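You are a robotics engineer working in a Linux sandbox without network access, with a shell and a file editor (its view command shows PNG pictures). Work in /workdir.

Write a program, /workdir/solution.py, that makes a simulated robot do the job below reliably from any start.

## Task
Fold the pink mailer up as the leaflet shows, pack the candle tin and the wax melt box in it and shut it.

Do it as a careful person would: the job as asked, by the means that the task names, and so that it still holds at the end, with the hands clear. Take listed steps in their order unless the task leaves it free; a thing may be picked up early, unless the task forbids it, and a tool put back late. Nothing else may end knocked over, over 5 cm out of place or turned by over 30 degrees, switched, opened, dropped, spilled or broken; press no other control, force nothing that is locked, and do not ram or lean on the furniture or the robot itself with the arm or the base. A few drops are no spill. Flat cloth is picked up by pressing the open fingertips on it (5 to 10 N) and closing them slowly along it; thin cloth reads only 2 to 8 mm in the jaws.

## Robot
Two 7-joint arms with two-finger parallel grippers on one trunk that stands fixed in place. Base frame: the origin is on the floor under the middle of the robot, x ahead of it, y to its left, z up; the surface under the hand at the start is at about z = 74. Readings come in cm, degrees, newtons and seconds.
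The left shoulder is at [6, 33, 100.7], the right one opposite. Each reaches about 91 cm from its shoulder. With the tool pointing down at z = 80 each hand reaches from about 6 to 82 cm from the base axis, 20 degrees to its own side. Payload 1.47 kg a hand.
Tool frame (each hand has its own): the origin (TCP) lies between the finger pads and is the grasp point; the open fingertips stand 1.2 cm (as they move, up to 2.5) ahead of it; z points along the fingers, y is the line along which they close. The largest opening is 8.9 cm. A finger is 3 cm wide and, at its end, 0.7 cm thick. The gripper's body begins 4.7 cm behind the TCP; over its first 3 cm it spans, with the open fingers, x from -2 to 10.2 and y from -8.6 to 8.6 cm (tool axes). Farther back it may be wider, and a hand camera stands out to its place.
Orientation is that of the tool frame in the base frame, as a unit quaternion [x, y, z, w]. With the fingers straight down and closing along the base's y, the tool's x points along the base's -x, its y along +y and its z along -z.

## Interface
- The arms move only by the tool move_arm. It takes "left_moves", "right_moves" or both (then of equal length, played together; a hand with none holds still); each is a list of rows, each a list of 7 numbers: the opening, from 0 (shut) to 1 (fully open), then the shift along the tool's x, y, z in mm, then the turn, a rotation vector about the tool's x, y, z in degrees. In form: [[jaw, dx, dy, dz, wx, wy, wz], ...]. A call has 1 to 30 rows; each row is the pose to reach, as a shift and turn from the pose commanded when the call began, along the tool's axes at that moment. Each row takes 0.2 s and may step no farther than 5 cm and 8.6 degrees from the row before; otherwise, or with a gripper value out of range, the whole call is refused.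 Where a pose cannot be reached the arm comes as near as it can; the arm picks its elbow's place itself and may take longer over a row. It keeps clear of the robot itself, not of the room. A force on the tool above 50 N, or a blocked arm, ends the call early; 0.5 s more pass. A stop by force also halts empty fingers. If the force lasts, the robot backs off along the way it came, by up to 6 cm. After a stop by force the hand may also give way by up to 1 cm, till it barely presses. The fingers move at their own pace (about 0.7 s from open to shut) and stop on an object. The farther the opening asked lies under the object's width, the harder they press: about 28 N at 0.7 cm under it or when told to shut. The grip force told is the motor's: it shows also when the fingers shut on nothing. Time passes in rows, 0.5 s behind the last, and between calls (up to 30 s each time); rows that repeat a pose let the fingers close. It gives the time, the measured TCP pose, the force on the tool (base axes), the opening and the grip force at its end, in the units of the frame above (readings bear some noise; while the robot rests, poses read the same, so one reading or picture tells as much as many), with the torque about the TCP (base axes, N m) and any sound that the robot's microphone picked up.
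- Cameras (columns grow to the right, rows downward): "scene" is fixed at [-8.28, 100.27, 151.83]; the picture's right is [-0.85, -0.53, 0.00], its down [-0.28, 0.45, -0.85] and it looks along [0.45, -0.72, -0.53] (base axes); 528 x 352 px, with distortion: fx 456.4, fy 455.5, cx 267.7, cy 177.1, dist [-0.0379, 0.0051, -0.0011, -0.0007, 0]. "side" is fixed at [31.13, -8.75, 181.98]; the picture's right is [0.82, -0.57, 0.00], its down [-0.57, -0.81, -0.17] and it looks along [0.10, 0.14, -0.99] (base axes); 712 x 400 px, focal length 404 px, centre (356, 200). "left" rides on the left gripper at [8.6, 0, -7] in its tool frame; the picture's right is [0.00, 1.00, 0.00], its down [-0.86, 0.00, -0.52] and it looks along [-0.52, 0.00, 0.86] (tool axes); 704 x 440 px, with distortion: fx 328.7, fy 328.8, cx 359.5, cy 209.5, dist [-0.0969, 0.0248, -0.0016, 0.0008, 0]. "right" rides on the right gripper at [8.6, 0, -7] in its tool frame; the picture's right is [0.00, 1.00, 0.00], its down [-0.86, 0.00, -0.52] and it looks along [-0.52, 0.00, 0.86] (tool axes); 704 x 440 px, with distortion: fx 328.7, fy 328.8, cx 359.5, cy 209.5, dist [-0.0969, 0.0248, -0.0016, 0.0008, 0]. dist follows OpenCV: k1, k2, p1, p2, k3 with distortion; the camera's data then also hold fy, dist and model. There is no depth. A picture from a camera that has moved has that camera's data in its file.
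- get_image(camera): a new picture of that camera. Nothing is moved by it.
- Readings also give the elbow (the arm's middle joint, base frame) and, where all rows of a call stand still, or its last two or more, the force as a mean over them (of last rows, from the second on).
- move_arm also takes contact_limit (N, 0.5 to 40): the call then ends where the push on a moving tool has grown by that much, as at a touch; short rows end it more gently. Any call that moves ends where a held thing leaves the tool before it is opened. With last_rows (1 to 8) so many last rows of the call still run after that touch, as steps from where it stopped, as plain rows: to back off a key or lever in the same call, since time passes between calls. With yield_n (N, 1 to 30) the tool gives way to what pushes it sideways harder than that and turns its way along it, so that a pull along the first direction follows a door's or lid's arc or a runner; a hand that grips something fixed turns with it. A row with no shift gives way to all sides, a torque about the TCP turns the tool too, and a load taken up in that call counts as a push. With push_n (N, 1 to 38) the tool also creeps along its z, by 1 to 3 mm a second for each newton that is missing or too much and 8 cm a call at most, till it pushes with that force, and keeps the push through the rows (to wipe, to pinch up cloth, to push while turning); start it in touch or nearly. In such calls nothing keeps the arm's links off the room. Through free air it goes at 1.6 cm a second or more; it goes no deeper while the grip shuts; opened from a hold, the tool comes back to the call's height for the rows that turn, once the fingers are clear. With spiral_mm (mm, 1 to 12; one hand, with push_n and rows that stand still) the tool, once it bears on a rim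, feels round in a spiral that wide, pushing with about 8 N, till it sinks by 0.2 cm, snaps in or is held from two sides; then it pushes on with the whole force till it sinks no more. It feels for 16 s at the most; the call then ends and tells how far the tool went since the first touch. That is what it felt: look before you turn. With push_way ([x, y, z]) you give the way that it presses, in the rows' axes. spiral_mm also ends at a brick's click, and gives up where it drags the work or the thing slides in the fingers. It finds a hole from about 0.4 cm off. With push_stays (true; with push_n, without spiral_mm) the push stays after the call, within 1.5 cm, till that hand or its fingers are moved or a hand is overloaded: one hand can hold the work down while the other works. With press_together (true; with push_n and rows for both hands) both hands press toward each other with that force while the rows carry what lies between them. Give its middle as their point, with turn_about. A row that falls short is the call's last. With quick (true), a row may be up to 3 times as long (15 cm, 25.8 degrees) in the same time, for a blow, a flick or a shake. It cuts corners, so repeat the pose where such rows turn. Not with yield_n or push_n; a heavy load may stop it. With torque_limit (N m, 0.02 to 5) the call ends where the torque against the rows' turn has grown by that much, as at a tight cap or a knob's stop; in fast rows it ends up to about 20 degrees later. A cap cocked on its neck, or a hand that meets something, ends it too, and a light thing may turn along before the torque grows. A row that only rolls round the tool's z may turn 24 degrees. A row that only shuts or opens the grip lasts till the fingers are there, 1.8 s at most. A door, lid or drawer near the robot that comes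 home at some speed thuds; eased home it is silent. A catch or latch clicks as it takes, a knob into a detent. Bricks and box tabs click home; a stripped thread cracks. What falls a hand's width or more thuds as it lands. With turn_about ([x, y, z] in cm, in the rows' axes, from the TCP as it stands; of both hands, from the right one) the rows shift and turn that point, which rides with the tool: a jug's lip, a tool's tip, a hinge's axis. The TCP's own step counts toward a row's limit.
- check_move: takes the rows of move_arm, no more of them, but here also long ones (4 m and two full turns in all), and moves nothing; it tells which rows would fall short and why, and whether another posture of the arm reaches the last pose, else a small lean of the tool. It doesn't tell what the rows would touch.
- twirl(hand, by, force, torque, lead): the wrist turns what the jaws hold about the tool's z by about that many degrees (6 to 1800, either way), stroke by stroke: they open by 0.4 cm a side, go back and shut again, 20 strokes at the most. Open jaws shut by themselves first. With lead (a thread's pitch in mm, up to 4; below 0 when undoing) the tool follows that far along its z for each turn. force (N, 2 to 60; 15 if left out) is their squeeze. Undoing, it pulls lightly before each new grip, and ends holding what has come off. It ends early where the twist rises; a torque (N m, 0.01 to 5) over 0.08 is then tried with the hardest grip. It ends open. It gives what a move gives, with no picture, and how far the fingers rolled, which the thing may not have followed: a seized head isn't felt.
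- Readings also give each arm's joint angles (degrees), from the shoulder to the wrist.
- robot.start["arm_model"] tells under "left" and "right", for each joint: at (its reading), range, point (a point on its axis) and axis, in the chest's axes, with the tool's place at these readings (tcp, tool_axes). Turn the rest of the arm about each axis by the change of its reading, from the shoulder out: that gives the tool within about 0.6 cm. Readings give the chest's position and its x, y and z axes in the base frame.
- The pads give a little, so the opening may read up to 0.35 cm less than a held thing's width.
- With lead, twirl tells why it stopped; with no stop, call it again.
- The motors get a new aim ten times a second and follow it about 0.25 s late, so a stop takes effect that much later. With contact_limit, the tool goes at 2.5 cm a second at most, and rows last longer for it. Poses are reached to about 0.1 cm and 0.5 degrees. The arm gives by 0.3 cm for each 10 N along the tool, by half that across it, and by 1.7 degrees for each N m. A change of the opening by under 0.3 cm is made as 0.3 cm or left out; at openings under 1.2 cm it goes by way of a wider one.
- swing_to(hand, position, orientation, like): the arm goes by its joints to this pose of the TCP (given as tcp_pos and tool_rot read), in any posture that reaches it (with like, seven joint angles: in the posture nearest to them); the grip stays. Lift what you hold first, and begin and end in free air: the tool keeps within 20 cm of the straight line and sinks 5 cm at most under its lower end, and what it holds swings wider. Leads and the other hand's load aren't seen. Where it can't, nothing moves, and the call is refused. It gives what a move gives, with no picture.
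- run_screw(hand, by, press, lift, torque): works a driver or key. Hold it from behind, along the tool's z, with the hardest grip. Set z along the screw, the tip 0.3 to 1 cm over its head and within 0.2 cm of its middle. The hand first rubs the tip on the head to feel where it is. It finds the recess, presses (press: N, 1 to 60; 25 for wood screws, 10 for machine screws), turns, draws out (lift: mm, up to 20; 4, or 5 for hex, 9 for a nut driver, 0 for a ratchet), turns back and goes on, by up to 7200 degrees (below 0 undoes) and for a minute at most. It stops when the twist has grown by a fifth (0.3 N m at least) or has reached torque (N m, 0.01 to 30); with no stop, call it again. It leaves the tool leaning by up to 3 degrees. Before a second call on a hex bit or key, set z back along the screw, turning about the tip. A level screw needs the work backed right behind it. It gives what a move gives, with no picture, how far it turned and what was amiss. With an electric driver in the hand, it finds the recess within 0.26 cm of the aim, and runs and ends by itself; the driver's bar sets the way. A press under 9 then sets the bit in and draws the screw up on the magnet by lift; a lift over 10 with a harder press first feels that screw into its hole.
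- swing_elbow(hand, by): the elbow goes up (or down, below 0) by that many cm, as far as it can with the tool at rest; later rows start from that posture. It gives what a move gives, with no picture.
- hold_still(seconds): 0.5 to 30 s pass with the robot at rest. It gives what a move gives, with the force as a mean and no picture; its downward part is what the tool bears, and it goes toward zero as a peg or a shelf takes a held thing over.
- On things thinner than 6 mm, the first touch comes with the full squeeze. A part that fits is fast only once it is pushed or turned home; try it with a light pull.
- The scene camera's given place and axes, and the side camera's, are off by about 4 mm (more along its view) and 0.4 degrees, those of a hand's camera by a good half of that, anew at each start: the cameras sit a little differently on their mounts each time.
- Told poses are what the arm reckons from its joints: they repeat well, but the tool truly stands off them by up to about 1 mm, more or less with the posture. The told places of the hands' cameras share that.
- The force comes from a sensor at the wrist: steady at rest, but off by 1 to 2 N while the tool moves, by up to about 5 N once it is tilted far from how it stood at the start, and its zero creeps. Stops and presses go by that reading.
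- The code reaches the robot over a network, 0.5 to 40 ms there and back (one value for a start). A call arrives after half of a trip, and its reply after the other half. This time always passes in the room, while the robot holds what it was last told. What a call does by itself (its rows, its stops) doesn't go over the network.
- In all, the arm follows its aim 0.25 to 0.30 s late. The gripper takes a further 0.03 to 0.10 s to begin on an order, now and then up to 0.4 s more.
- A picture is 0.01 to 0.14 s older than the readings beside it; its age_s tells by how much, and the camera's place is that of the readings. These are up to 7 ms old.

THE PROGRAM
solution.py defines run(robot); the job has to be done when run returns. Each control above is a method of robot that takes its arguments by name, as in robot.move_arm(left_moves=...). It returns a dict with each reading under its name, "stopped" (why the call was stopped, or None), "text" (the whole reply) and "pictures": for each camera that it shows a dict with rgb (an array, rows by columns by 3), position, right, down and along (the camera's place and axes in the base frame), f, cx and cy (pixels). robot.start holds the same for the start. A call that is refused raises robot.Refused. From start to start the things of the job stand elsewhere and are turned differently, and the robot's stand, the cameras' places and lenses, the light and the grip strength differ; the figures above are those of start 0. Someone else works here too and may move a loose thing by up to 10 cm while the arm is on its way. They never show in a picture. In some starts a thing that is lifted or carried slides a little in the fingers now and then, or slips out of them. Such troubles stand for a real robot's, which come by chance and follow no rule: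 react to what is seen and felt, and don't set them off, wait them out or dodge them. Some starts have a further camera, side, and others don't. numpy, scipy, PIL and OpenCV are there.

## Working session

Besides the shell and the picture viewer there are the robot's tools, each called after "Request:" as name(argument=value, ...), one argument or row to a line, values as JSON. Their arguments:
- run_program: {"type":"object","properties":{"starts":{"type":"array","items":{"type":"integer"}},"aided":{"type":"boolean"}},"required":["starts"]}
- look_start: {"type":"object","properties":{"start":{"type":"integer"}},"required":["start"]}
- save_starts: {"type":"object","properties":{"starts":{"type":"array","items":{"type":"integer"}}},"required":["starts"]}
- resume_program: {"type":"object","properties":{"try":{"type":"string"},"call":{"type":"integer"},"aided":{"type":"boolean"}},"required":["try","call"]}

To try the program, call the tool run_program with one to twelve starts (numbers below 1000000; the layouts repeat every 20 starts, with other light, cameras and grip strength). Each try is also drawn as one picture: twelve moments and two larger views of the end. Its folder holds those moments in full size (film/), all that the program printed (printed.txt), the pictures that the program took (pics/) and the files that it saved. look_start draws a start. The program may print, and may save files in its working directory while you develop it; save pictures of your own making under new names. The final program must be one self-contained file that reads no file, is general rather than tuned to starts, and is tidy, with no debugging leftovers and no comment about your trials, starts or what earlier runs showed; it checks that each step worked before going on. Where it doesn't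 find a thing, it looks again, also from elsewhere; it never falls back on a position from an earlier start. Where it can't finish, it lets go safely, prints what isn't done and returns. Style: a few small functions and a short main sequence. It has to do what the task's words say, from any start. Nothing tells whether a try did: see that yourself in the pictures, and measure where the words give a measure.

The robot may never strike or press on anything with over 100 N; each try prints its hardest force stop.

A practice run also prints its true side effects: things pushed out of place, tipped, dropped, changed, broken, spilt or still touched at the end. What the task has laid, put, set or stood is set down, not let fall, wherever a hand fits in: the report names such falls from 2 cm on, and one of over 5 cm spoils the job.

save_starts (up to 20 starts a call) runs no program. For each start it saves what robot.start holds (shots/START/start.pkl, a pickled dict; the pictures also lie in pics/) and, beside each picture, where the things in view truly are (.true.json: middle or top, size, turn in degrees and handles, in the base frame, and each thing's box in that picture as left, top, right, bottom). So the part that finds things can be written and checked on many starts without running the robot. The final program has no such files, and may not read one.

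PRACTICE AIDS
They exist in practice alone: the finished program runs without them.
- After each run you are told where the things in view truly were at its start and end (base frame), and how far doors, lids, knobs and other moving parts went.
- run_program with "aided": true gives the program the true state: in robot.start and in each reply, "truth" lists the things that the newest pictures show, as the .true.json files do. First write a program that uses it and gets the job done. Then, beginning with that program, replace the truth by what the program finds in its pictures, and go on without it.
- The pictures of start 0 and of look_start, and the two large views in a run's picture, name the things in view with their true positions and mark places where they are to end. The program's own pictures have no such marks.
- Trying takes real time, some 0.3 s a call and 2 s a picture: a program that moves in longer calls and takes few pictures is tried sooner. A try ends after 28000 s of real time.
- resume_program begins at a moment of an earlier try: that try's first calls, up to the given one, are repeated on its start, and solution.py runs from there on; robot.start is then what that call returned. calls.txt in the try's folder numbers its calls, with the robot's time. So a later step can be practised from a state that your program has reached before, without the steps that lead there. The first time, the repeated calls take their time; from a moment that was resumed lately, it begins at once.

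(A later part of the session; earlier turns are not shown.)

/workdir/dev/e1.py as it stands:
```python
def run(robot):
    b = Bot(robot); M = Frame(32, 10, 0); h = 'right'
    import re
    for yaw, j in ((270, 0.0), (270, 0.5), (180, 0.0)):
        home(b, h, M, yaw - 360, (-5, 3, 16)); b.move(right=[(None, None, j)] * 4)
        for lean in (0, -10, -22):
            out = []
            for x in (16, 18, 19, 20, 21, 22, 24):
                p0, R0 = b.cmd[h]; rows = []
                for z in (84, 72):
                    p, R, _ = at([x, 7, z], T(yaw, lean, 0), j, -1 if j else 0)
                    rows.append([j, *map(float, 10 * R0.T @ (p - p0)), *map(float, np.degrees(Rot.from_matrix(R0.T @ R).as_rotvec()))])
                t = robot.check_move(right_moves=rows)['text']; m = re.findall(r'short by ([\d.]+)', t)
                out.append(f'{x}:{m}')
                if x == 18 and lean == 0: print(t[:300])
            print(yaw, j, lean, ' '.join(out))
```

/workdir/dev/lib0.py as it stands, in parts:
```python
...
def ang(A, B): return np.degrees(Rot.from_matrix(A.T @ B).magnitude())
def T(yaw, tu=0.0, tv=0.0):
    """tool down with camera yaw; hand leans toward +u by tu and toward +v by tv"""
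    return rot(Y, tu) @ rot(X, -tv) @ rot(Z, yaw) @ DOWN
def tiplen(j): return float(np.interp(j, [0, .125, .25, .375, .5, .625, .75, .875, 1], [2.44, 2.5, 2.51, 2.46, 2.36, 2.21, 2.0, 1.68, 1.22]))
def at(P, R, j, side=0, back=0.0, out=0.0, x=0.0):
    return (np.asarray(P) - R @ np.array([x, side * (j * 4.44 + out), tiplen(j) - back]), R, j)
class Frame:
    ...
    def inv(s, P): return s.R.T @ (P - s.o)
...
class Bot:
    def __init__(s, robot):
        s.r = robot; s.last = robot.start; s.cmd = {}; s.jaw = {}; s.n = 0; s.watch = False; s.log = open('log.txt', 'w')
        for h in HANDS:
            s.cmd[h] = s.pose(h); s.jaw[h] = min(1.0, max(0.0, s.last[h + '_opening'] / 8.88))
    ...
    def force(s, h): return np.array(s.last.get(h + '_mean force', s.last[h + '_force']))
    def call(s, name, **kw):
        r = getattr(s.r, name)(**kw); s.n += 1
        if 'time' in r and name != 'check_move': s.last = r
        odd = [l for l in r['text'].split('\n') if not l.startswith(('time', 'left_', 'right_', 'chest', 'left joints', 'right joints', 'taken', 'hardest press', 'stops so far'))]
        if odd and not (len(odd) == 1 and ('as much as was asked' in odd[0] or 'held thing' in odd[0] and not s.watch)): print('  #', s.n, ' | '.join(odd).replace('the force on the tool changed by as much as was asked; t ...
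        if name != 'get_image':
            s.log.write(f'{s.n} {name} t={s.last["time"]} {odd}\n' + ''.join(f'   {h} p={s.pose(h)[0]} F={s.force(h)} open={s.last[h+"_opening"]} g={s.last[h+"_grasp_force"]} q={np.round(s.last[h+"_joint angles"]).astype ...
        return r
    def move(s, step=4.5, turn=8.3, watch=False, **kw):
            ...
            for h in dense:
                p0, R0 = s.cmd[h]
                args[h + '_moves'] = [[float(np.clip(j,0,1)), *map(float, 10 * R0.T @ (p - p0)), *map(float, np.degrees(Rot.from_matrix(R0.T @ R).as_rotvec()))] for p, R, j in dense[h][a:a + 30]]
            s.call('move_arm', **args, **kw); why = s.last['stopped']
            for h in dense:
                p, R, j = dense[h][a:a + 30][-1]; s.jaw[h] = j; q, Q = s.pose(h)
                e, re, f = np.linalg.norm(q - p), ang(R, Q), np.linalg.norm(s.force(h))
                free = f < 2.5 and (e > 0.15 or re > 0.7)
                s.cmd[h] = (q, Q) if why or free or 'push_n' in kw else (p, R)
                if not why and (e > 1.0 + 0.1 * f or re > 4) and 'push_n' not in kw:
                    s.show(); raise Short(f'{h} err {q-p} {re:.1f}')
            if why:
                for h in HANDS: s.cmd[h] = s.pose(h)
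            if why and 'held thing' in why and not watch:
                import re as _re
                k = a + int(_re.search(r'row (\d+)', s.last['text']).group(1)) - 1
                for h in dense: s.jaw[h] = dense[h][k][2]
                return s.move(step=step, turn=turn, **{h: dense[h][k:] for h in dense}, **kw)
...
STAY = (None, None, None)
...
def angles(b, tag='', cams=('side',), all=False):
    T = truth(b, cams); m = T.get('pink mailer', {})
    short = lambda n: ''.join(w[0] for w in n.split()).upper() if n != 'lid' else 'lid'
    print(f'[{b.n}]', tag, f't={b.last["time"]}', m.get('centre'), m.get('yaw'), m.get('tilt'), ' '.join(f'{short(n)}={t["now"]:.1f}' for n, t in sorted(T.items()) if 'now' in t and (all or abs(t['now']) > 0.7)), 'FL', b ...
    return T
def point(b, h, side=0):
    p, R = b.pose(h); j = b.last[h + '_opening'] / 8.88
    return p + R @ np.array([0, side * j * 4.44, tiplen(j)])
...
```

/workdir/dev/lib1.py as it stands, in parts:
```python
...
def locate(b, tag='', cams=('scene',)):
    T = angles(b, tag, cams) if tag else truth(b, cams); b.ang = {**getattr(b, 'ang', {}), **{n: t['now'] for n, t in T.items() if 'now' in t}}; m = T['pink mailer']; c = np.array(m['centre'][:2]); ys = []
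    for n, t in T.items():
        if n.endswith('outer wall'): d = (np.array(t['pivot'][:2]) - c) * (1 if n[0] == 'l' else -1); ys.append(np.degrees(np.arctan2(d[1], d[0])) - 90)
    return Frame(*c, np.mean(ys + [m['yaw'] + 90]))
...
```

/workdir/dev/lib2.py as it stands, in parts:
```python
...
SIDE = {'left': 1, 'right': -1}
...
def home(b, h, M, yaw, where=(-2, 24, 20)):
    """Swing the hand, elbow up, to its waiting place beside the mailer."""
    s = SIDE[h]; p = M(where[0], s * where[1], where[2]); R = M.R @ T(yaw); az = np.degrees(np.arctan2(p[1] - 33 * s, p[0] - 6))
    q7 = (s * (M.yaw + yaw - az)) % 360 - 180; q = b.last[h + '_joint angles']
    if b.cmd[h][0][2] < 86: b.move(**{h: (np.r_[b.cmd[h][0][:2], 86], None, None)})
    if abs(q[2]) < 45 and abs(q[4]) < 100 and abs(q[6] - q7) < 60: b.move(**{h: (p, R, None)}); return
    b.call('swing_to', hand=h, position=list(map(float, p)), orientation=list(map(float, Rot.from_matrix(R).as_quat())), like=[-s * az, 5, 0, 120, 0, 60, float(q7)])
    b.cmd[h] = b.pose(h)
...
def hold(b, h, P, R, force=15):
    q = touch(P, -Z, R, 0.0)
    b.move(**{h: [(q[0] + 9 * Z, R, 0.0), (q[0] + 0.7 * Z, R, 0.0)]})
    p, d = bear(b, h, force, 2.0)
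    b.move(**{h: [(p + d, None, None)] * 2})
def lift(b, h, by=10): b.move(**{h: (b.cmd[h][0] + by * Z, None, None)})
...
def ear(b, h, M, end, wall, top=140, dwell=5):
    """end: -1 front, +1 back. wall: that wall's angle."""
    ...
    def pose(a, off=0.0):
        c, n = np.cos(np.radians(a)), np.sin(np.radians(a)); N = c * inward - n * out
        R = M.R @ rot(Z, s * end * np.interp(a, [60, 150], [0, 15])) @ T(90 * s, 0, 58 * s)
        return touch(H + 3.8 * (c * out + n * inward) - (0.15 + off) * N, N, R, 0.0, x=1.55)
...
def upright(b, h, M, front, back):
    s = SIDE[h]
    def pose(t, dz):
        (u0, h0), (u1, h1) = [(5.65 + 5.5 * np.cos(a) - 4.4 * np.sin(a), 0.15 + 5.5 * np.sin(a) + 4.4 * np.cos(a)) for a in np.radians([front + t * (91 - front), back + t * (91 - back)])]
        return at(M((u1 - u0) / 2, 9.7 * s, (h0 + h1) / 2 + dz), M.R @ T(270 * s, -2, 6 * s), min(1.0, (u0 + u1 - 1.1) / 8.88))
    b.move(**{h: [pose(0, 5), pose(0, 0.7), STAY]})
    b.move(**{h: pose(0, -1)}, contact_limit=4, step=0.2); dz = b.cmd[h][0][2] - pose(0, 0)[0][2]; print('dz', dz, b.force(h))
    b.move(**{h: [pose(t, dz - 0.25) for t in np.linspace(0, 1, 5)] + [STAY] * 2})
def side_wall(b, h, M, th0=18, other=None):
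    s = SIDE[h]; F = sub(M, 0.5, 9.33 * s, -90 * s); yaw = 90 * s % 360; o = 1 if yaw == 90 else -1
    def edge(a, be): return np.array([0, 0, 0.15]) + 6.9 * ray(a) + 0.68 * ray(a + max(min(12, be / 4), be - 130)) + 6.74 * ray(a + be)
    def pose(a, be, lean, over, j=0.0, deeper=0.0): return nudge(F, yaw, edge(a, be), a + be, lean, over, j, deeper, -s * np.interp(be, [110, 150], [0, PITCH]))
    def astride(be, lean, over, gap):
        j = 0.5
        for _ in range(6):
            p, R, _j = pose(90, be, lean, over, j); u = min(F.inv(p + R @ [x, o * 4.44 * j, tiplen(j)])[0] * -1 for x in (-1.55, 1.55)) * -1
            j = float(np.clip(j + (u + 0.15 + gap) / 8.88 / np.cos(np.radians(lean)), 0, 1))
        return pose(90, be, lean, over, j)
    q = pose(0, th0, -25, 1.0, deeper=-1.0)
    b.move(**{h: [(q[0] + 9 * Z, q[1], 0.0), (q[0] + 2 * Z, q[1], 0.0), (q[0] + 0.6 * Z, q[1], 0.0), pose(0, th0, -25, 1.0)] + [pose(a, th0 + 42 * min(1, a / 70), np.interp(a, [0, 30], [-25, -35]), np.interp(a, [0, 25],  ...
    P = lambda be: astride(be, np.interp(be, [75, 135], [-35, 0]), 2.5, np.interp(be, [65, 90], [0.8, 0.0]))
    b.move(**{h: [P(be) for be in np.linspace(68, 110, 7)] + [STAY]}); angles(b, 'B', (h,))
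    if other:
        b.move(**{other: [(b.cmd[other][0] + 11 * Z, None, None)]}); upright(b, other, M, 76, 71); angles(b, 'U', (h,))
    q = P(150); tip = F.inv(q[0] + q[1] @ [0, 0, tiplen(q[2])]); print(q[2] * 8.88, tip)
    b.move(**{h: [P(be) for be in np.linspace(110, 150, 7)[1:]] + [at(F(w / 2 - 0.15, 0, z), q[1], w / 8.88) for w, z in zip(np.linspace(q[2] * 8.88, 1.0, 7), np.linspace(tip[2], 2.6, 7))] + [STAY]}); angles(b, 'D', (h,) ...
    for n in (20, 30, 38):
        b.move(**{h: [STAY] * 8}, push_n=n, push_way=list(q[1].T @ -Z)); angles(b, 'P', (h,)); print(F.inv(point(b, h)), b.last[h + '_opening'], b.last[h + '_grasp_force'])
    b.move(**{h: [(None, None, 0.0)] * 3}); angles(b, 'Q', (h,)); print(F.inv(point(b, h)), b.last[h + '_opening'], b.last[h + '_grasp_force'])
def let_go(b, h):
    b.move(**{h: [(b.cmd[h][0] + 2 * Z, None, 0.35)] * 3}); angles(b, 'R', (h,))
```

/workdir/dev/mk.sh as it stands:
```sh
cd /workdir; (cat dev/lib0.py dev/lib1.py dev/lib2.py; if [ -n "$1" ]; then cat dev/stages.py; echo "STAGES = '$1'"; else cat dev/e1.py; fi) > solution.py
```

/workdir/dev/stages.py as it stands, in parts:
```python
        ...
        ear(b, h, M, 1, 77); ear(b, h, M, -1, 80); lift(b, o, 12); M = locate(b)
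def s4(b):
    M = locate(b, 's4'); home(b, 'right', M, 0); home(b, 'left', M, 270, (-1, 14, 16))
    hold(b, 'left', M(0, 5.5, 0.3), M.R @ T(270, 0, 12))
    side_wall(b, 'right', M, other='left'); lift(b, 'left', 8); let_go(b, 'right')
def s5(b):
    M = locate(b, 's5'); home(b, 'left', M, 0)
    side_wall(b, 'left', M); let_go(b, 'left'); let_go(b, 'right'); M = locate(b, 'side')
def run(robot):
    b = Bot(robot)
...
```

Request:
resume_program(
  try="045_start19",
  call=124,
  aided=true,
)

```text
start 19: the program ran to its end; ended at 311 s after 29 calls; force stops 0; side effects: none; picture: runs/050_start19/film.png
truly, at the start (base frame, cm): pink mailer middle [42.1, 11.2, 74.1], turned -82.0 degrees; candle tin middle [33.5, -20.5, 75.3], turned -38.0 degrees; pink mailer inside top [42.5, 11.2, 74.3], turned -82.0 degrees; wax melt box middle [53.2, -18.7, 75.0], turned -15.0 degrees; grooved post middle [48.7, -44.0, 80.8], turned -90.0 degrees; lantern roof middle [59.9, -38.0, 76.7], turned -90.0 degrees; grooved post middle [44.2, -44.0, 80.8], turned -90.0 degrees; grooved post middle [39.7, -44.0, 80.8], turned -90.0 degrees; pink mailer left outer wall middle [40.3, 23.8, 74.1], turned to -0.0 degrees (shut 90.0, open 0.0); red pillar candle middle [35.9, -34.0, 77.5], turned 90.0 degrees; pink mailer left wall top middle [39.8, 27.6, 74.1], turned to 0.0 degrees (shut 90.0, open 0.0); pink mailer left back ear middle [49.4, 23.8, 74.1], turned to 0.0 degrees (shut 90.0, open 0.0); pink mailer left front ear middle [31.6, 21.3, 74.1], turned to -0.0 degrees (shut 90.0, open 0.0); pink mailer left inner wall middle [39.2, 31.3, 74.1], turned to 0.0 degrees (shut 90.0, open 0.0); pink mailer back wall middle [51.2, 12.5, 74.1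], turned to -0.0 degrees (shut 90.0, open 0.0); post holder middle [41.9, -44.0, 75.2], turned -90.0 degrees
truly, at the end (base frame, cm): pink mailer middle [39.7, 8.9, 74.1], turned -89.0 degrees; candle tin middle [33.5, -20.5, 75.3], turned -38.0 degrees; pink mailer inside top [40.1, 8.9, 74.3], turned -89.0 degrees; wax melt box middle [53.2, -18.7, 75.0], turned -15.0 degrees; pink mailer right inner wall middle [39.9, 0.2, 77.7], turned to 94.7 degrees (shut 90.0, open 0.0); pink mailer right outer wall middle [39.9, -0.5, 77.6], turned to 89.6 degrees (shut 90.0, open 0.0); pink mailer right wall top middle [39.9, -0.2, 81.1], turned to 84.7 degrees (shut 90.0, open 0.0); pink mailer right front ear middle [36.6, -0.2, 77.6], turned to 89.5 degrees (shut 90.0, open 0.0); pink mailer right back ear middle [43.2, -0.1, 77.6], turned to 89.5 degrees (shut 90.0, open 0.0); pink mailer left lid wing middle [45.7, 19.7, 86.5], turned to 0.2 degrees (shut 90.0, open 0.0); pink mailer front wall middle [33.9, 8.7, 77.6], turned to 87.3 degrees (shut 90.0, open 0.0); pink mailer right lid wing middle [46.1, -1.8, 86.5], turned to 0.3 degrees (shut 90.0, open 0.0); pink mailer back wall middle [45.6, 9.0, 77.6], turned to 87.2 degrees (shut 90.0, open 0.0); pink mailer lid middle [45.9, 9.0, 86.5], turned to 0.6 degrees (shut 90.0, open 0.0); pink mailer tuck flap middle [46.2, 9.0, 95.1], turned to 1.6 degrees (shut 90.0, open 0.0); pink mailer left back ear middle [42.9, 18.5, 77.6], turned to 77.6 degrees (shut 90.0, open 0.0)
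truly, parts that move: pink mailer left outer wall turns from 90 (shut) to 0 (open) degrees: -0 at the start, -0 to 0.1 on the way, 0.1 at the end; pink mailer left wall top turns from 90 (shut) to 0 (open) degrees: 0 at the start, -0.9 to 0 on the way, -0.8 at the end; pink mailer left back ear turns from 90 (shut) to 0 (open) degrees: 0 at the start, 0 to 78.1 on the way, 77.6 at the end; pink mailer left front ear turns from 90 (shut) to 0 (open) degrees: -0 at the start, -0 to 78.9 on the way, 78.3 at the end; pink mailer left inner wall turns from 90 (shut) to 0 (open) degrees: 0 at the start, 0 to 17.6 on the way, 17.6 at the end; pink mailer back wall turns from 90 (shut) to 0 (open) degrees: -0 at the start, -0 to 87.5 on the way, 87.2 at the end; pink mailer right inner wall turns from 90 (shut) to 0 (open) degrees: 15.7 at the start, 15.7 to 122.9 on the way, 94.7 at the end; pink mailer right wall top turns from 90 (shut) to 0 (open) degrees: 1.1 at the start, 1.1 to 84.7 on the way, 84.7 at the end
[1] s4 t=271.4 [39.7, 8.8, 74.2] -90.0 0 BW=71.2 FW=76.3 LBE=77.7 LFE=78.8 lid=0.9 RBE=76.9 RFE=78.3 RIW=15.7 RWT=1.1 TF=1.6 FL [0.4 0.4 0.4] FR [-0.3  0.7 -0.2]
[11] B t=290.9 [39.8, 8.9, 74.1] -89.0 0 BW=70.4 FW=76.3 LBE=77.8 LFE=78.3 LWT=-0.8 RBE=89.5 RFE=89.5 RIW=99.6 ROW=89.9 RWT=9.0 FL [ 0.4  0.5 12.4] FR [-0.1  0.2  1.1]
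dz 0.1080480598925675 [-0.1  0.8  1.1]
[16] U t=297.2 [39.8, 8.9, 74.1] -89.0 0 LBE=78.1 LFE=78.9 LWT=-0.8 lid=0.8 RBE=89.5 RFE=89.5 RIW=99.2 ROW=89.5 RWT=9.0 FL [0.04 1.73 5.36] FR [-0.12  0.38  1.17]
2.7964020984297018 [1.25 0.   4.39]
[18] D t=300.6 [39.8, 8.9, 74.1] -89.0 0 FW=91.3 LBE=77.3 LFE=78.0 LWT=-0.8 RBE=90.0 RFE=90.1 RIW=122.9 ROW=90.4 RWT=54.0 FL [-0.1  1.   5.3] FR [-0.4  0.5  8.4]
1.12 5.9
[21] P t=303.4 [39.8, 8.8, 74.1] -89.0 0 FW=91.1 LBE=76.9 LFE=77.6 LWT=-0.8 RBE=89.6 RFE=89.6 RIW=110.3 ROW=90.0 RWT=68.4 FL [0.81 1.38 2.14] FR [-3.58 -4.56 15.76]
[ 0.47 -0.04  1.78] 1.04 3.9
[23] P t=305.6 [39.8, 8.8, 74.1] -89.0 0 BW=87.5 FW=91.0 LBE=77.1 LFE=77.9 LWT=-0.8 RBE=89.7 RFE=89.7 RIW=109.3 ROW=90.1 RWT=69.3 FL [0.61 1.28 2.31] FR [-6.02 -7.76 28.97]
[ 0.51 -0.05  1.72] 1.04 3.8
[25] P t=307.8 [39.8, 8.9, 74.1] -89.0 0 BW=87.4 FW=91.0 LBE=77.4 LFE=78.2 LWT=-0.8 RBE=90.0 RFE=90.0 RIW=109.3 ROW=90.3 RWT=69.2 FL [0.52 1.36 2.19] FR [ -7.   -10.56  37.45]
[ 0.55 -0.08  1.7 ] 1.09 5.1
[27] Q t=309.2 [39.8, 8.9, 74.1] -89.0 0 BW=87.4 FW=91.0 LBE=77.6 LFE=78.4 LWT=-0.8 RBE=89.7 RFE=89.7 RIW=109.6 ROW=90.1 RWT=69.2 FL [0.26 1.39 2.32] FR [ -6.86 -10.87  37.01]
[ 0.52 -0.09  1.68] 1.09 27.8
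  # 29 heard: click, click
 t=311.3 left p=[39.56 18.76 90.11] F=[0.12 0.61 0.23] open=1.25 g=0.0 q=[ 10 -18  10 148  11  46 103]
 t=311.3 right p=[39.35 -0.2  78.55] F=[-0.2   0.18 -0.09] open=3.17 g=0.1 q=[ 165  -30 -116  135  -78   42  -72]
SHORT right err [-0.06 -0.22 -1.47] 0.7
```

```bash
cd /workdir
python3 - <<'E'
s=open('dev/lib2.py').read()
i=s.index("    q = P(150); tip"); j=s.index('def let_go')
new='''    q = P(150); tip = F.inv(q[0] + q[1] @ [0, 0, tiplen(q[2])])
    b.move(**{h: [P(be) for be in np.linspace(110, 150, 7)[1:]] + [at(F(max(w, 1) / 2 - 0.15, 0, z), q[1], w / 8.88) for w, z in zip(np.linspace(q[2] * 8.88, 0.6, 7), np.linspace(tip[2], 2.7, 7))] + [STAY]}); angles(b, 'D', (h,)); print(b.last[h + '_opening'], b.last[h + '_grasp_force'])
    for n in range(3):
        b.heard = ''
        b.move(**{h: [STAY] * 8}, push_n=35, push_way=list(q[1].T @ -Z)); print(F.inv(point(b, h)), b.last[h + '_opening'], b.last[h + '_grasp_force'], b.force(h))
        b.move(**{h: [(b.cmd[h][0] + z * Z, None, None) for z in (0.4, 0.8, 1.2, 1.5)] + [(None, None, 0.0)]}); angles(b, 'Q', (h,)); print(F.inv(point(b, h)), b.last[h + '_opening'], b.last[h + '_grasp_force'])
        if 'click' in b.heard: break
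        b.move(**{h: [(None, None, 0.7 / 8.88)]})
'''
s=s[:i]+new+'''def let_go(b, h):
    b.move(**{h: [(None, None, 0.3), (b.cmd[h][0] + 9 * Z, None, 0.3)]})
'''
open('dev/lib2.py','w').write(s)
s=open('dev/lib0.py').read()
s=s.replace("s.watch = False; s.log","s.watch = False; s.heard = ''; s.pushed = set(); s.log")
s=s.replace("        if 'time' in r and name != 'check_move': s.last = r\n","        if 'time' in r and name != 'check_move': s.last = r\n        s.heard += ''.join(l for l in r['text'].split('\\n') if l.startswith('heard'))\n")
s=s.replace("""                s.cmd[h] = (q, Q) if why or free or 'push_n' in kw else (p, R)
                if not why and (e > 1.0 + 0.1 * f or re > 4) and 'push_n' not in kw:""","""                loose = 'push_n' in kw or h in s.pushed
                s.cmd[h] = (q, Q) if why or free or loose else (p, R)
                if 'push_n' in kw: s.pushed.add(h)
                elif f < 2.5 or why: s.pushed.discard(h)
                if not why and (e > 1.0 + 0.1 * f or re > 4) and not loose:""")
open('dev/lib0.py','w').write(s)
s=open('dev/stages.py').read()
i=s.index('def s4'); j=s.index('def run')
s=s[:i]+'''def s4(b):
    M = locate(b, 's4'); home(b, 'right', M, 0); home(b, 'left', M, 270, (-1, 14, 16))
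    hold(b, 'left', M(0, 5.5, 0.3), M.R @ T(270, 0, 12))
    side_wall(b, 'right', M, other='left'); lift(b, 'left', 8)
def s5(b):
    M = locate(b, 's5'); home(b, 'left', M, 0)
    side_wall(b, 'left', M); let_go(b, 'left'); let_go(b, 'right'); home(b, 'left', M, 0, (-4, 12, 22)); home(b, 'right', M, 0, (-4, 12, 22)); M = locate(b, 'side', ('left', 'right'))
'''+s[j:]
open('dev/stages.py','w').write(s)
E
sh dev/mk.sh 45
```

```text
(no output)
```

Request:
resume_program(
  try="045_start19",
  call=124,
  aided=true,
)

```text
start 19: the program ran to its end; ended at 371 s after 51 calls; force stops 1, the hardest at 58 N; side effects: none; picture: runs/051_start19/film.png
truly, at the start (base frame, cm): pink mailer middle [42.1, 11.2, 74.1], turned -82.0 degrees; candle tin middle [33.5, -20.5, 75.3], turned -38.0 degrees; pink mailer inside top [42.5, 11.2, 74.3], turned -82.0 degrees; wax melt box middle [53.2, -18.7, 75.0], turned -15.0 degrees; grooved post middle [48.7, -44.0, 80.8], turned -90.0 degrees; lantern roof middle [59.9, -38.0, 76.7], turned -90.0 degrees; grooved post middle [44.2, -44.0, 80.8], turned -90.0 degrees; grooved post middle [39.7, -44.0, 80.8], turned -90.0 degrees; pink mailer left outer wall middle [40.3, 23.8, 74.1], turned to -0.0 degrees (shut 90.0, open 0.0); red pillar candle middle [35.9, -34.0, 77.5], turned 90.0 degrees; pink mailer left wall top middle [39.8, 27.6, 74.1], turned to 0.0 degrees (shut 90.0, open 0.0); pink mailer left back ear middle [49.4, 23.8, 74.1], turned to 0.0 degrees (shut 90.0, open 0.0); pink mailer left front ear middle [31.6, 21.3, 74.1], turned to -0.0 degrees (shut 90.0, open 0.0); pink mailer left inner wall middle [39.2, 31.3, 74.1], turned to 0.0 degrees (shut 90.0, open 0.0);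 pink mailer back wall middle [51.2, 12.5, 74.1], turned to -0.0 degrees (shut 90.0, open 0.0); post holder middle [41.9, -44.0, 75.2], turned -90.0 degrees
truly, at the end (base frame, cm): pink mailer middle [39.8, 9.0, 74.1], turned -91.0 degrees; candle tin middle [33.5, -20.5, 75.3], turned -38.0 degrees; pink mailer inside top [40.2, 9.0, 74.3], turned -91.0 degrees; wax melt box middle [53.2, -18.7, 75.0], turned -15.0 degrees; pink mailer right lid wing middle [45.7, -1.9, 86.5], turned to 0.3 degrees (shut 90.0, open 0.0); pink mailer left lid wing middle [46.0, 19.7, 86.5], turned to 0.1 degrees (shut 90.0, open 0.0); pink mailer right wall top middle [39.6, 0.0, 81.1], turned to 77.9 degrees (shut 90.0, open 0.0); pink mailer tuck flap middle [46.1, 8.9, 95.1], turned to 1.3 degrees (shut 90.0, open 0.0); pink mailer lid middle [45.8, 8.9, 86.5], turned to 0.0 degrees (shut 90.0, open 0.0); pink mailer left front ear middle [36.6, 18.5, 77.5], turned to 78.8 degrees (shut 90.0, open 0.0); pink mailer right front ear middle [36.4, 0.1, 77.5], turned to 89.5 degrees (shut 90.0, open 0.0); pink mailer left inner wall middle [40.0, 24.8, 78.1], turned to 92.6 degrees (shut 90.0, open 0.0); pink mailer right inner wall middle [39.6, 0.4, 77.8], turned to 101.4 degrees (shut 90.0, open 0.0); pink mailer right outer wall middle [39.6, -0.3, 77.6], turned to 89.7 degrees (shut 90.0, open 0.0); pink mailer left back ear middle [43.2, 18.5, 77.5], turned to 77.8 degrees (shut 90.0, open 0.0); pink mailer right back ear middle [42.9, -0.1, 77.6], turned to 89.5 degrees (shut 90.0, open 0.0)
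truly, parts that move: pink mailer left outer wall turns from 90 (shut) to 0 (open) degrees: -0 at the start, -1.6 to 29.1 on the way, 4.2 at the end; pink mailer left wall top turns from 90 (shut) to 0 (open) degrees: 0 at the start, -0.9 to 25.8 on the way, 18.5 at the end; pink mailer left back ear turns from 90 (shut) to 0 (open) degrees: 0 at the start, 0 to 93.4 on the way, 77.8 at the end; pink mailer left front ear turns from 90 (shut) to 0 (open) degrees: -0 at the start, -0 to 93.5 on the way, 78.8 at the end; pink mailer left inner wall turns from 90 (shut) to 0 (open) degrees: 0 at the start, 0 to 154.2 on the way, 92.6 at the end; pink mailer back wall turns from 90 (shut) to 0 (open) degrees: -0 at the start, -0 to 88.2 on the way, 88 at the end; pink mailer right inner wall turns from 90 (shut) to 0 (open) degrees: 15.7 at the start, 15.7 to 121.8 on the way, 101.4 at the end; pink mailer right wall top turns from 90 (shut) to 0 (open) degrees: 1.1 at the start, 1.1 to 80.3 on the way, 77.9 at the end
 [0.3 0.9 0.7]
[16] U t=296.3 [39.8, 8.8, 74.1] -90.0 0 LBE=77.5 LFE=78.0 LWT=-0.8 RBE=89.5 RFE=89.5 RIW=99.4 ROW=89.5 RWT=9.2 FL [0.09 1.47 5.29] FR [-0.24  0.25  1.2 ]
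[18] D t=299.7 [39.8, 8.8, 74.1] -90.0 0 FW=89.7 LBE=77.6 LFE=78.1 LWT=-0.8 RBE=90.0 RFE=90.0 RIW=121.7 ROW=90.4 RWT=57.7 FL [0.3 1.3 4.5] FR [-4.2 -5.1 19.1]
0.91 13.8
[ 0.49 -0.18  1.81] 0.96 15.3 [-3.26 -6.67 26.55]
[21] Q t=308.7 [39.7, 8.7, 74.2] -90.0 1 FW=90.7 LBE=76.3 LFE=77.6 LWT=-0.8 RBE=89.5 RFE=89.5 RIW=104.3 ROW=89.8 RWT=75.9 FL [-0.2  1.3  5.4] FR [ 0.  -0.6 -0.1]
[ 0.28 -0.05  2.01] 0.96 14.1
  # 23 heard: click, click
[ 0.32 -0.07  1.69] 0.96 14.8 [ -5.84 -11.43  28.85]
[25] Q t=318.4 [39.7, 8.7, 74.2] -90.0 1 FW=90.8 LBE=76.1 LFE=77.4 LWT=-0.8 RBE=89.5 RFE=89.5 RIW=100.0 ROW=89.7 RWT=80.3 FL [-0.2  1.5  5.3] FR [-0.3 -0.2 -0.3]
[ 0.28 -0.08  1.86] 0.96 14.6
== stage 4 ends at call 26
[27] s5 t=319.4 [39.7, 8.7, 74.3] -90.0 0 BW=88.2 FW=90.8 LBE=76.1 LFE=77.4 RBE=89.5 RFE=89.5 RIW=100.0 ROW=89.7 RWT=80.3 FL [0.3 0.8 0.3] FR [-0.4  0.2 -0.1]
[31] B t=333.0 [39.7, 8.7, 74.3] -90.0 0 FW=88.1 LBE=93.4 LFE=93.5 LIW=122.8 LOW=29.1 LWT=14.4 RBE=89.6 RFE=89.6 RIW=100.3 ROW=90.0 RWT=80.0 FL [1.  1.7 0.3] FR [-0.9 -0.8 -0.3]
[33] D t=336.4 [39.9, 9.0, 75.8] -89.0 17 BW=87.6 LBE=80.3 LFE=80.3 LIW=154.0 LOW=8.1 LWT=22.3 RBE=89.8 RFE=89.8 RIW=100.2 ROW=90.3 RWT=80.1 FL [ 9.2 14.5  6.5] FR [-6.9 -8.3 28.5]
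0.91 7.6
  # 34 stopped in row 4 (left hand): the force on the tool passed its limit at 58 N (the readings are from after the stop); 
[-0.65 -0.52  2.11] 0.48 2.0 [11.49 18.99 22.12]
[36] Q t=344.3 [39.8, 9.1, 75.9] -89.0 11 BW=87.7 LBE=82.5 LFE=82.8 LIW=153.8 LOW=6.4 LWT=19.0 RBE=89.7 RFE=89.7 RIW=100.3 ROW=90.2 RWT=80.0 FL [-1.  -0.4  1.1] FR [0.8 1.4 0.5]
[-0.61 -0.46  3.55] 0.48 2.4
[-0.24 -0.26  1.19] 0.48 13.9 [-0.17  0.44 21.75]
[40] Q t=355.1 [39.6, 9.1, 75.4] -88.0 7 BW=87.7 FW=88.2 LBE=86.6 LFE=86.5 LIW=154.0 LWT=25.2 RBE=89.5 RFE=89.5 RIW=100.9 ROW=89.7 RWT=79.4 FL [-0.7 -2.8  3.9] FR [ 0.4  3.6 -0.2]
[-0.34 -0.44  1.79] 0.35 13.1
[ 0.04 -0.35  1.08] 0.67 0.2 [-1.26 -0.08 27.72]
[44] Q t=361.8 [39.5, 9.0, 75.3] -88.0 6 BW=87.7 FW=88.2 LBE=88.0 LFE=87.9 LIW=154.1 LOW=4.0 LWT=18.7 RBE=89.5 RFE=89.5 RIW=101.3 ROW=89.7 RWT=79.0 FL [ 0.2 -2.6  4.9] FR [-0.2  3.  -0.1]
[-0.14 -0.49  1.64] 0.35 25.4
[51] side t=371.1 [39.8, 9.0, 74.1] -91.0 0 LBE=77.8 LFE=78.8 LIW=92.6 RBE=89.5 RFE=89.5 RIW=101.4 ROW=89.7 RWT=77.9 TF=1.3 FL [0.1 0.3 0.1] FR [0.2 0.4 0.1]
== stage 5 ends at call 51
```

```bash
cd /workdir
python3 - <<'E'
s=open('dev/lib2.py').read()
s=s.replace("np.interp(a, [60, 150], [0, 15])","np.interp(a, [60, 160], [0, 20])")
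i=s.index("    for n in range(3):\n        b.heard"); j=s.index('def let_go')
s=s[:i]+'''    for n in range(3):
        b.heard = ''
        b.move(**{h: [STAY] * 14}, push_n=35, push_way=list(q[1].T @ -Z)); print(F.inv(point(b, h)), b.last[h + '_opening'], b.last[h + '_grasp_force'], b.force(h))
        b.move(**{h: (b.cmd[h][0] + 1.4 * Z, None, None)}); angles(b, 'Q', (h,))
        if 'click' in b.heard: break
'''+s[j:]
s=s.replace("np.linspace(q[2] * 8.88, 0.6, 7)","np.linspace(q[2] * 8.88, 0.75, 7)")
open('dev/lib2.py','w').write(s)
s=open('dev/stages.py').read()
s=s.replace("def s4(b):","""def se(b):
    M = locate(b, 's3')
    for h, o in (('left', 'right'),):
        s = SIDE[h]; home(b, h, M, 90 * s); home(b, o, M, 90 * s, (-1, 20, 20))
        hold(b, o, M(0, -4.5 * s, 0.3), M.R @ T(90 * s, 0, -12 * s))
        ear(b, h, M, 1, 71, 160); ear(b, h, M, -1, 76, 160); lift(b, o, 12); M = locate(b)
def s4(b):""")
s=s.replace("side_wall(b, 'right', M, other='left')","side_wall(b, 'right', M, other='left', walls=(b.ang['front wall'], b.ang['back wall']))")
open('dev/stages.py','w').write(s)
s=open('dev/lib2.py').read()
s=s.replace("th0=18, other=None)","th0=18, other=None, walls=None)").replace("upright(b, other, M, 76, 71)","upright(b, other, M, *walls)")
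open('dev/lib2.py','w').write(s)
E
sh dev/mk.sh e45
```

```text
(no output)
```

Request:
resume_program(
  try="045_start19",
  call=124,
  aided=true,
)

```text
start 19: the program ran to its end; ended at 405 s after 63 calls; force stops 0; side effects: mailer right side is still touched; mailer right inner is still touched; picture: runs/052_start19/film.png
truly, at the start (base frame, cm): pink mailer middle [42.1, 11.2, 74.1], turned -82.0 degrees; candle tin middle [33.5, -20.5, 75.3], turned -38.0 degrees; pink mailer inside top [42.5, 11.2, 74.3], turned -82.0 degrees; wax melt box middle [53.2, -18.7, 75.0], turned -15.0 degrees; grooved post middle [48.7, -44.0, 80.8], turned -90.0 degrees; lantern roof middle [59.9, -38.0, 76.7], turned -90.0 degrees; grooved post middle [44.2, -44.0, 80.8], turned -90.0 degrees; grooved post middle [39.7, -44.0, 80.8], turned -90.0 degrees; pink mailer left outer wall middle [40.3, 23.8, 74.1], turned to -0.0 degrees (shut 90.0, open 0.0); red pillar candle middle [35.9, -34.0, 77.5], turned 90.0 degrees; pink mailer left wall top middle [39.8, 27.6, 74.1], turned to 0.0 degrees (shut 90.0, open 0.0); pink mailer left back ear middle [49.4, 23.8, 74.1], turned to 0.0 degrees (shut 90.0, open 0.0); pink mailer left front ear middle [31.6, 21.3, 74.1], turned to -0.0 degrees (shut 90.0, open 0.0); pink mailer left inner wall middle [39.2, 31.3, 74.1], turned to 0.0 degrees (shut 90.0, open 0.0); pink mailer back wall middle [51.2, 12.5, 74.1], turned to -0.0 degrees (shut 90.0, open 0.0); post holder middle [41.9, -44.0, 75.2], turned -90.0 degrees
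truly, at the end (base frame, cm): pink mailer middle [33.0, 3.4, 88.6], turned -81.0 degrees; candle tin middle [33.5, -20.5, 75.3], turned -38.0 degrees; pink mailer inside top [33.4, 3.5, 88.5], turned -81.0 degrees; wax melt box middle [53.2, -18.7, 75.0], turned -15.0 degrees; pink mailer right outer wall middle [35.6, -3.9, 94.9], turned to 89.0 degrees (shut 90.0, open 0.0); pink mailer right inner wall middle [35.6, -2.0, 94.9], turned to 110.8 degrees (shut 90.0, open 0.0); pink mailer right wall top middle [36.9, -2.3, 98.0], turned to 48.3 degrees (shut 90.0, open 0.0); pink mailer right front ear middle [32.7, -3.6, 95.7], turned to 89.5 degrees (shut 90.0, open 0.0); pink mailer right back ear middle [38.6, -3.5, 93.5], turned to 89.4 degrees (shut 90.0, open 0.0); pink mailer left lid wing middle [41.4, 18.2, 92.9], turned to 0.1 degrees (shut 90.0, open 0.0); pink mailer left wall top middle [34.0, 14.4, 91.3], turned to 81.9 degrees (shut 90.0, open 0.0); pink mailer right lid wing middle [44.7, -1.6, 100.7], turned to -0.7 degrees (shut 90.0, open 0.0); pink mailer front wall middle [29.0, 4.7, 93.6], turned to 91.0 degrees (shut 90.0, open 0.0); pink mailer left outer wall middle [32.8, 13.4, 88.2], turned to 89.6 degrees (shut 90.0, open 0.0); pink mailer left inner wall middle [32.9, 12.8, 88.5], turned to 97.5 degrees (shut 90.0, open 0.0); pink mailer back wall middle [39.6, 4.8, 89.4], turned to 87.8 degrees (shut 90.0, open 0.0)
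truly, parts that move: pink mailer left outer wall turns from 90 (shut) to 0 (open) degrees: -0 at the start, -0 to 90.4 on the way, 89.6 at the end; pink mailer left wall top turns from 90 (shut) to 0 (open) degrees: 0 at the start, -0.9 to 82.8 on the way, 81.9 at the end; pink mailer left back ear turns from 90 (shut) to 0 (open) degrees: 0 at the start, 0 to 149.5 on the way, 89.5 at the end; pink mailer left front ear turns from 90 (shut) to 0 (open) degrees: -0 at the start, -0 to 152 on the way, 89.5 at the end; pink mailer left inner wall turns from 90 (shut) to 0 (open) degrees: 0 at the start, 0 to 110.2 on the way, 97.5 at the end; pink mailer back wall turns from 90 (shut) to 0 (open) degrees: -0 at the start, -0 to 87.8 on the way, 87.8 at the end; pink mailer right inner wall turns from 90 (shut) to 0 (open) degrees: 15.7 at the start, 15.7 to 123.8 on the way, 110.8 at the end; pink mailer right wall top turns from 90 (shut) to 0 (open) degrees: 1.1 at the start, 1 to 63 on the way, 48.3 at the end
7.6 LWT=-0.8 lid=0.8 RBE=76.8 RFE=78.3 FL [1.1 1.  0.6] FR [-0.3  0.5 -0.5]
[27] B t=342.5 [39.7, 8.8, 74.1] -90.0 0 BW=64.2 FW=68.3 LBE=88.3 LFE=89.4 lid=0.8 RBE=89.3 RFE=89.3 RIW=97.1 ROW=89.6 RWT=11.1 FL [-0.3 -0.1 12.9] FR [0.3 0.5 1.7]
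dz -0.016981222215889602 [0.9 0.4 1.6]
[32] U t=354.1 [39.6, 8.8, 74.1] -89.0 0 BW=78.9 LBE=87.9 LFE=89.3 LWT=-0.8 RBE=89.3 RFE=89.5 RIW=98.6 ROW=89.3 RWT=9.0 FL [0.39 0.57 4.79] FR [-0.47  0.39  1.49]
[34] D t=357.5 [39.6, 8.8, 74.1] -89.0 0 BW=79.3 FW=91.0 LBE=87.6 LFE=89.0 RBE=90.0 RFE=90.1 RIW=123.7 ROW=90.4 RWT=50.8 FL [0.1 1.  5. ] FR [-2.4 -5.3 24. ]
1.25 14.6
[ 0.5  -0.24  1.93] 1.12 12.2 [-2.3  -6.91 30.04]
[37] Q t=361.6 [39.5, 8.7, 74.1] -89.0 0 BW=80.5 FW=91.2 LBE=85.0 LFE=87.5 RBE=90.0 RFE=90.0 RIW=121.7 ROW=90.4 RWT=56.2 FL [-1.   0.5  4.9] FR [1.5 2.4 0.2]
[ 0.31 -0.04  1.81] 1.04 11.4 [ -4.95 -10.41  32.4 ]
[40] Q t=365.8 [39.5, 8.6, 74.2] -90.0 0 BW=81.0 FW=91.2 LBE=84.0 LFE=86.5 RBE=90.0 RFE=90.0 RIW=119.8 ROW=90.3 RWT=59.1 FL [-0.7  0.7  4.4] FR [1.2 0.3 1.7]
[ 0.25 -0.02  1.75] 0.99 10.2 [ -4.15 -11.47  32.19]
[43] Q t=369.9 [39.5, 8.6, 74.2] -90.0 0 BW=81.5 FW=91.2 LBE=84.5 LFE=87.0 RBE=89.9 RFE=89.8 RIW=116.7 ROW=90.2 RWT=63.0 FL [-1.4  1.   5.6] FR [ 2.1 -0.4  0.1]
== stage 4 ends at call 44
[45] s5 t=370.9 [39.4, 8.8, 74.4] -89.0 1 BW=81.6 FW=91.2 LBE=85.0 LFE=87.4 lid=-1.1 RBE=89.9 RFE=89.8 RIW=116.9 ROW=90.3 RWT=62.8 FL [0.3 0.4 0.2] FR [-0.3  0.5  0.6]
[49] B t=384.9 [39.5, 8.7, 74.2] -90.0 1 FW=91.1 LBE=89.4 LFE=89.5 LIW=57.3 LOW=89.2 LWT=52.8 RBE=89.9 RFE=89.8 RIW=117.8 ROW=90.3 RWT=61.9 FL [0.1 0.4 2.3] FR [0.1 0.1 0.6]
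[51] D t=388.8 [39.5, 8.7, 74.2] -90.0 0 FW=91.1 LBE=89.6 LFE=89.6 LIW=110.2 LOW=90.0 LWT=69.9 RBE=89.9 RFE=89.9 RIW=117.8 ROW=90.3 RWT=61.9 FL [-2.  -0.8 15.9] FR [ 0.6  0.  -0.3]
0.96 10.2
[0.42 0.1  1.62] 0.96 17.9 [-0.77  0.5  30.4 ]
[54] Q t=393.0 [39.4, 9.0, 74.5] -89.0 1 BW=82.8 FW=91.0 LBE=89.6 LFE=89.5 LIW=102.6 LOW=89.8 LWT=77.7 RBE=89.9 RFE=89.9 RIW=117.8 ROW=90.3 RWT=61.9 FL [ 1.2 -1.  -2.8] FR [-1.2  1.9  3.3]
  # 55 heard: click, click
[0.38 0.09 1.57] 0.96 18.3 [-1.49  2.9  31.37]
[57] Q t=397.1 [39.5, 9.0, 74.6] -89.0 1 BW=84.0 FW=91.0 LBE=89.4 LFE=89.5 LIW=97.5 LOW=89.7 LWT=82.8 RBE=89.9 RFE=89.9 RIW=117.3 ROW=90.3 RWT=62.4 FL [ 1.3 -1.6 -3.1] FR [-1.8  2.1  3.4]
[63] side t=405.1 [33.0, 3.4, 88.6] -81.0 31 BW=87.8 FW=91.0 LIW=97.5 LOW=89.6 LWT=81.9 RBE=89.4 RFE=89.5 RIW=110.8 ROW=89.0 RWT=48.3 FL [0.2 0.3 0.2] FR [ 0.3  0.4 -0.5]
== stage 5 ends at call 63
```

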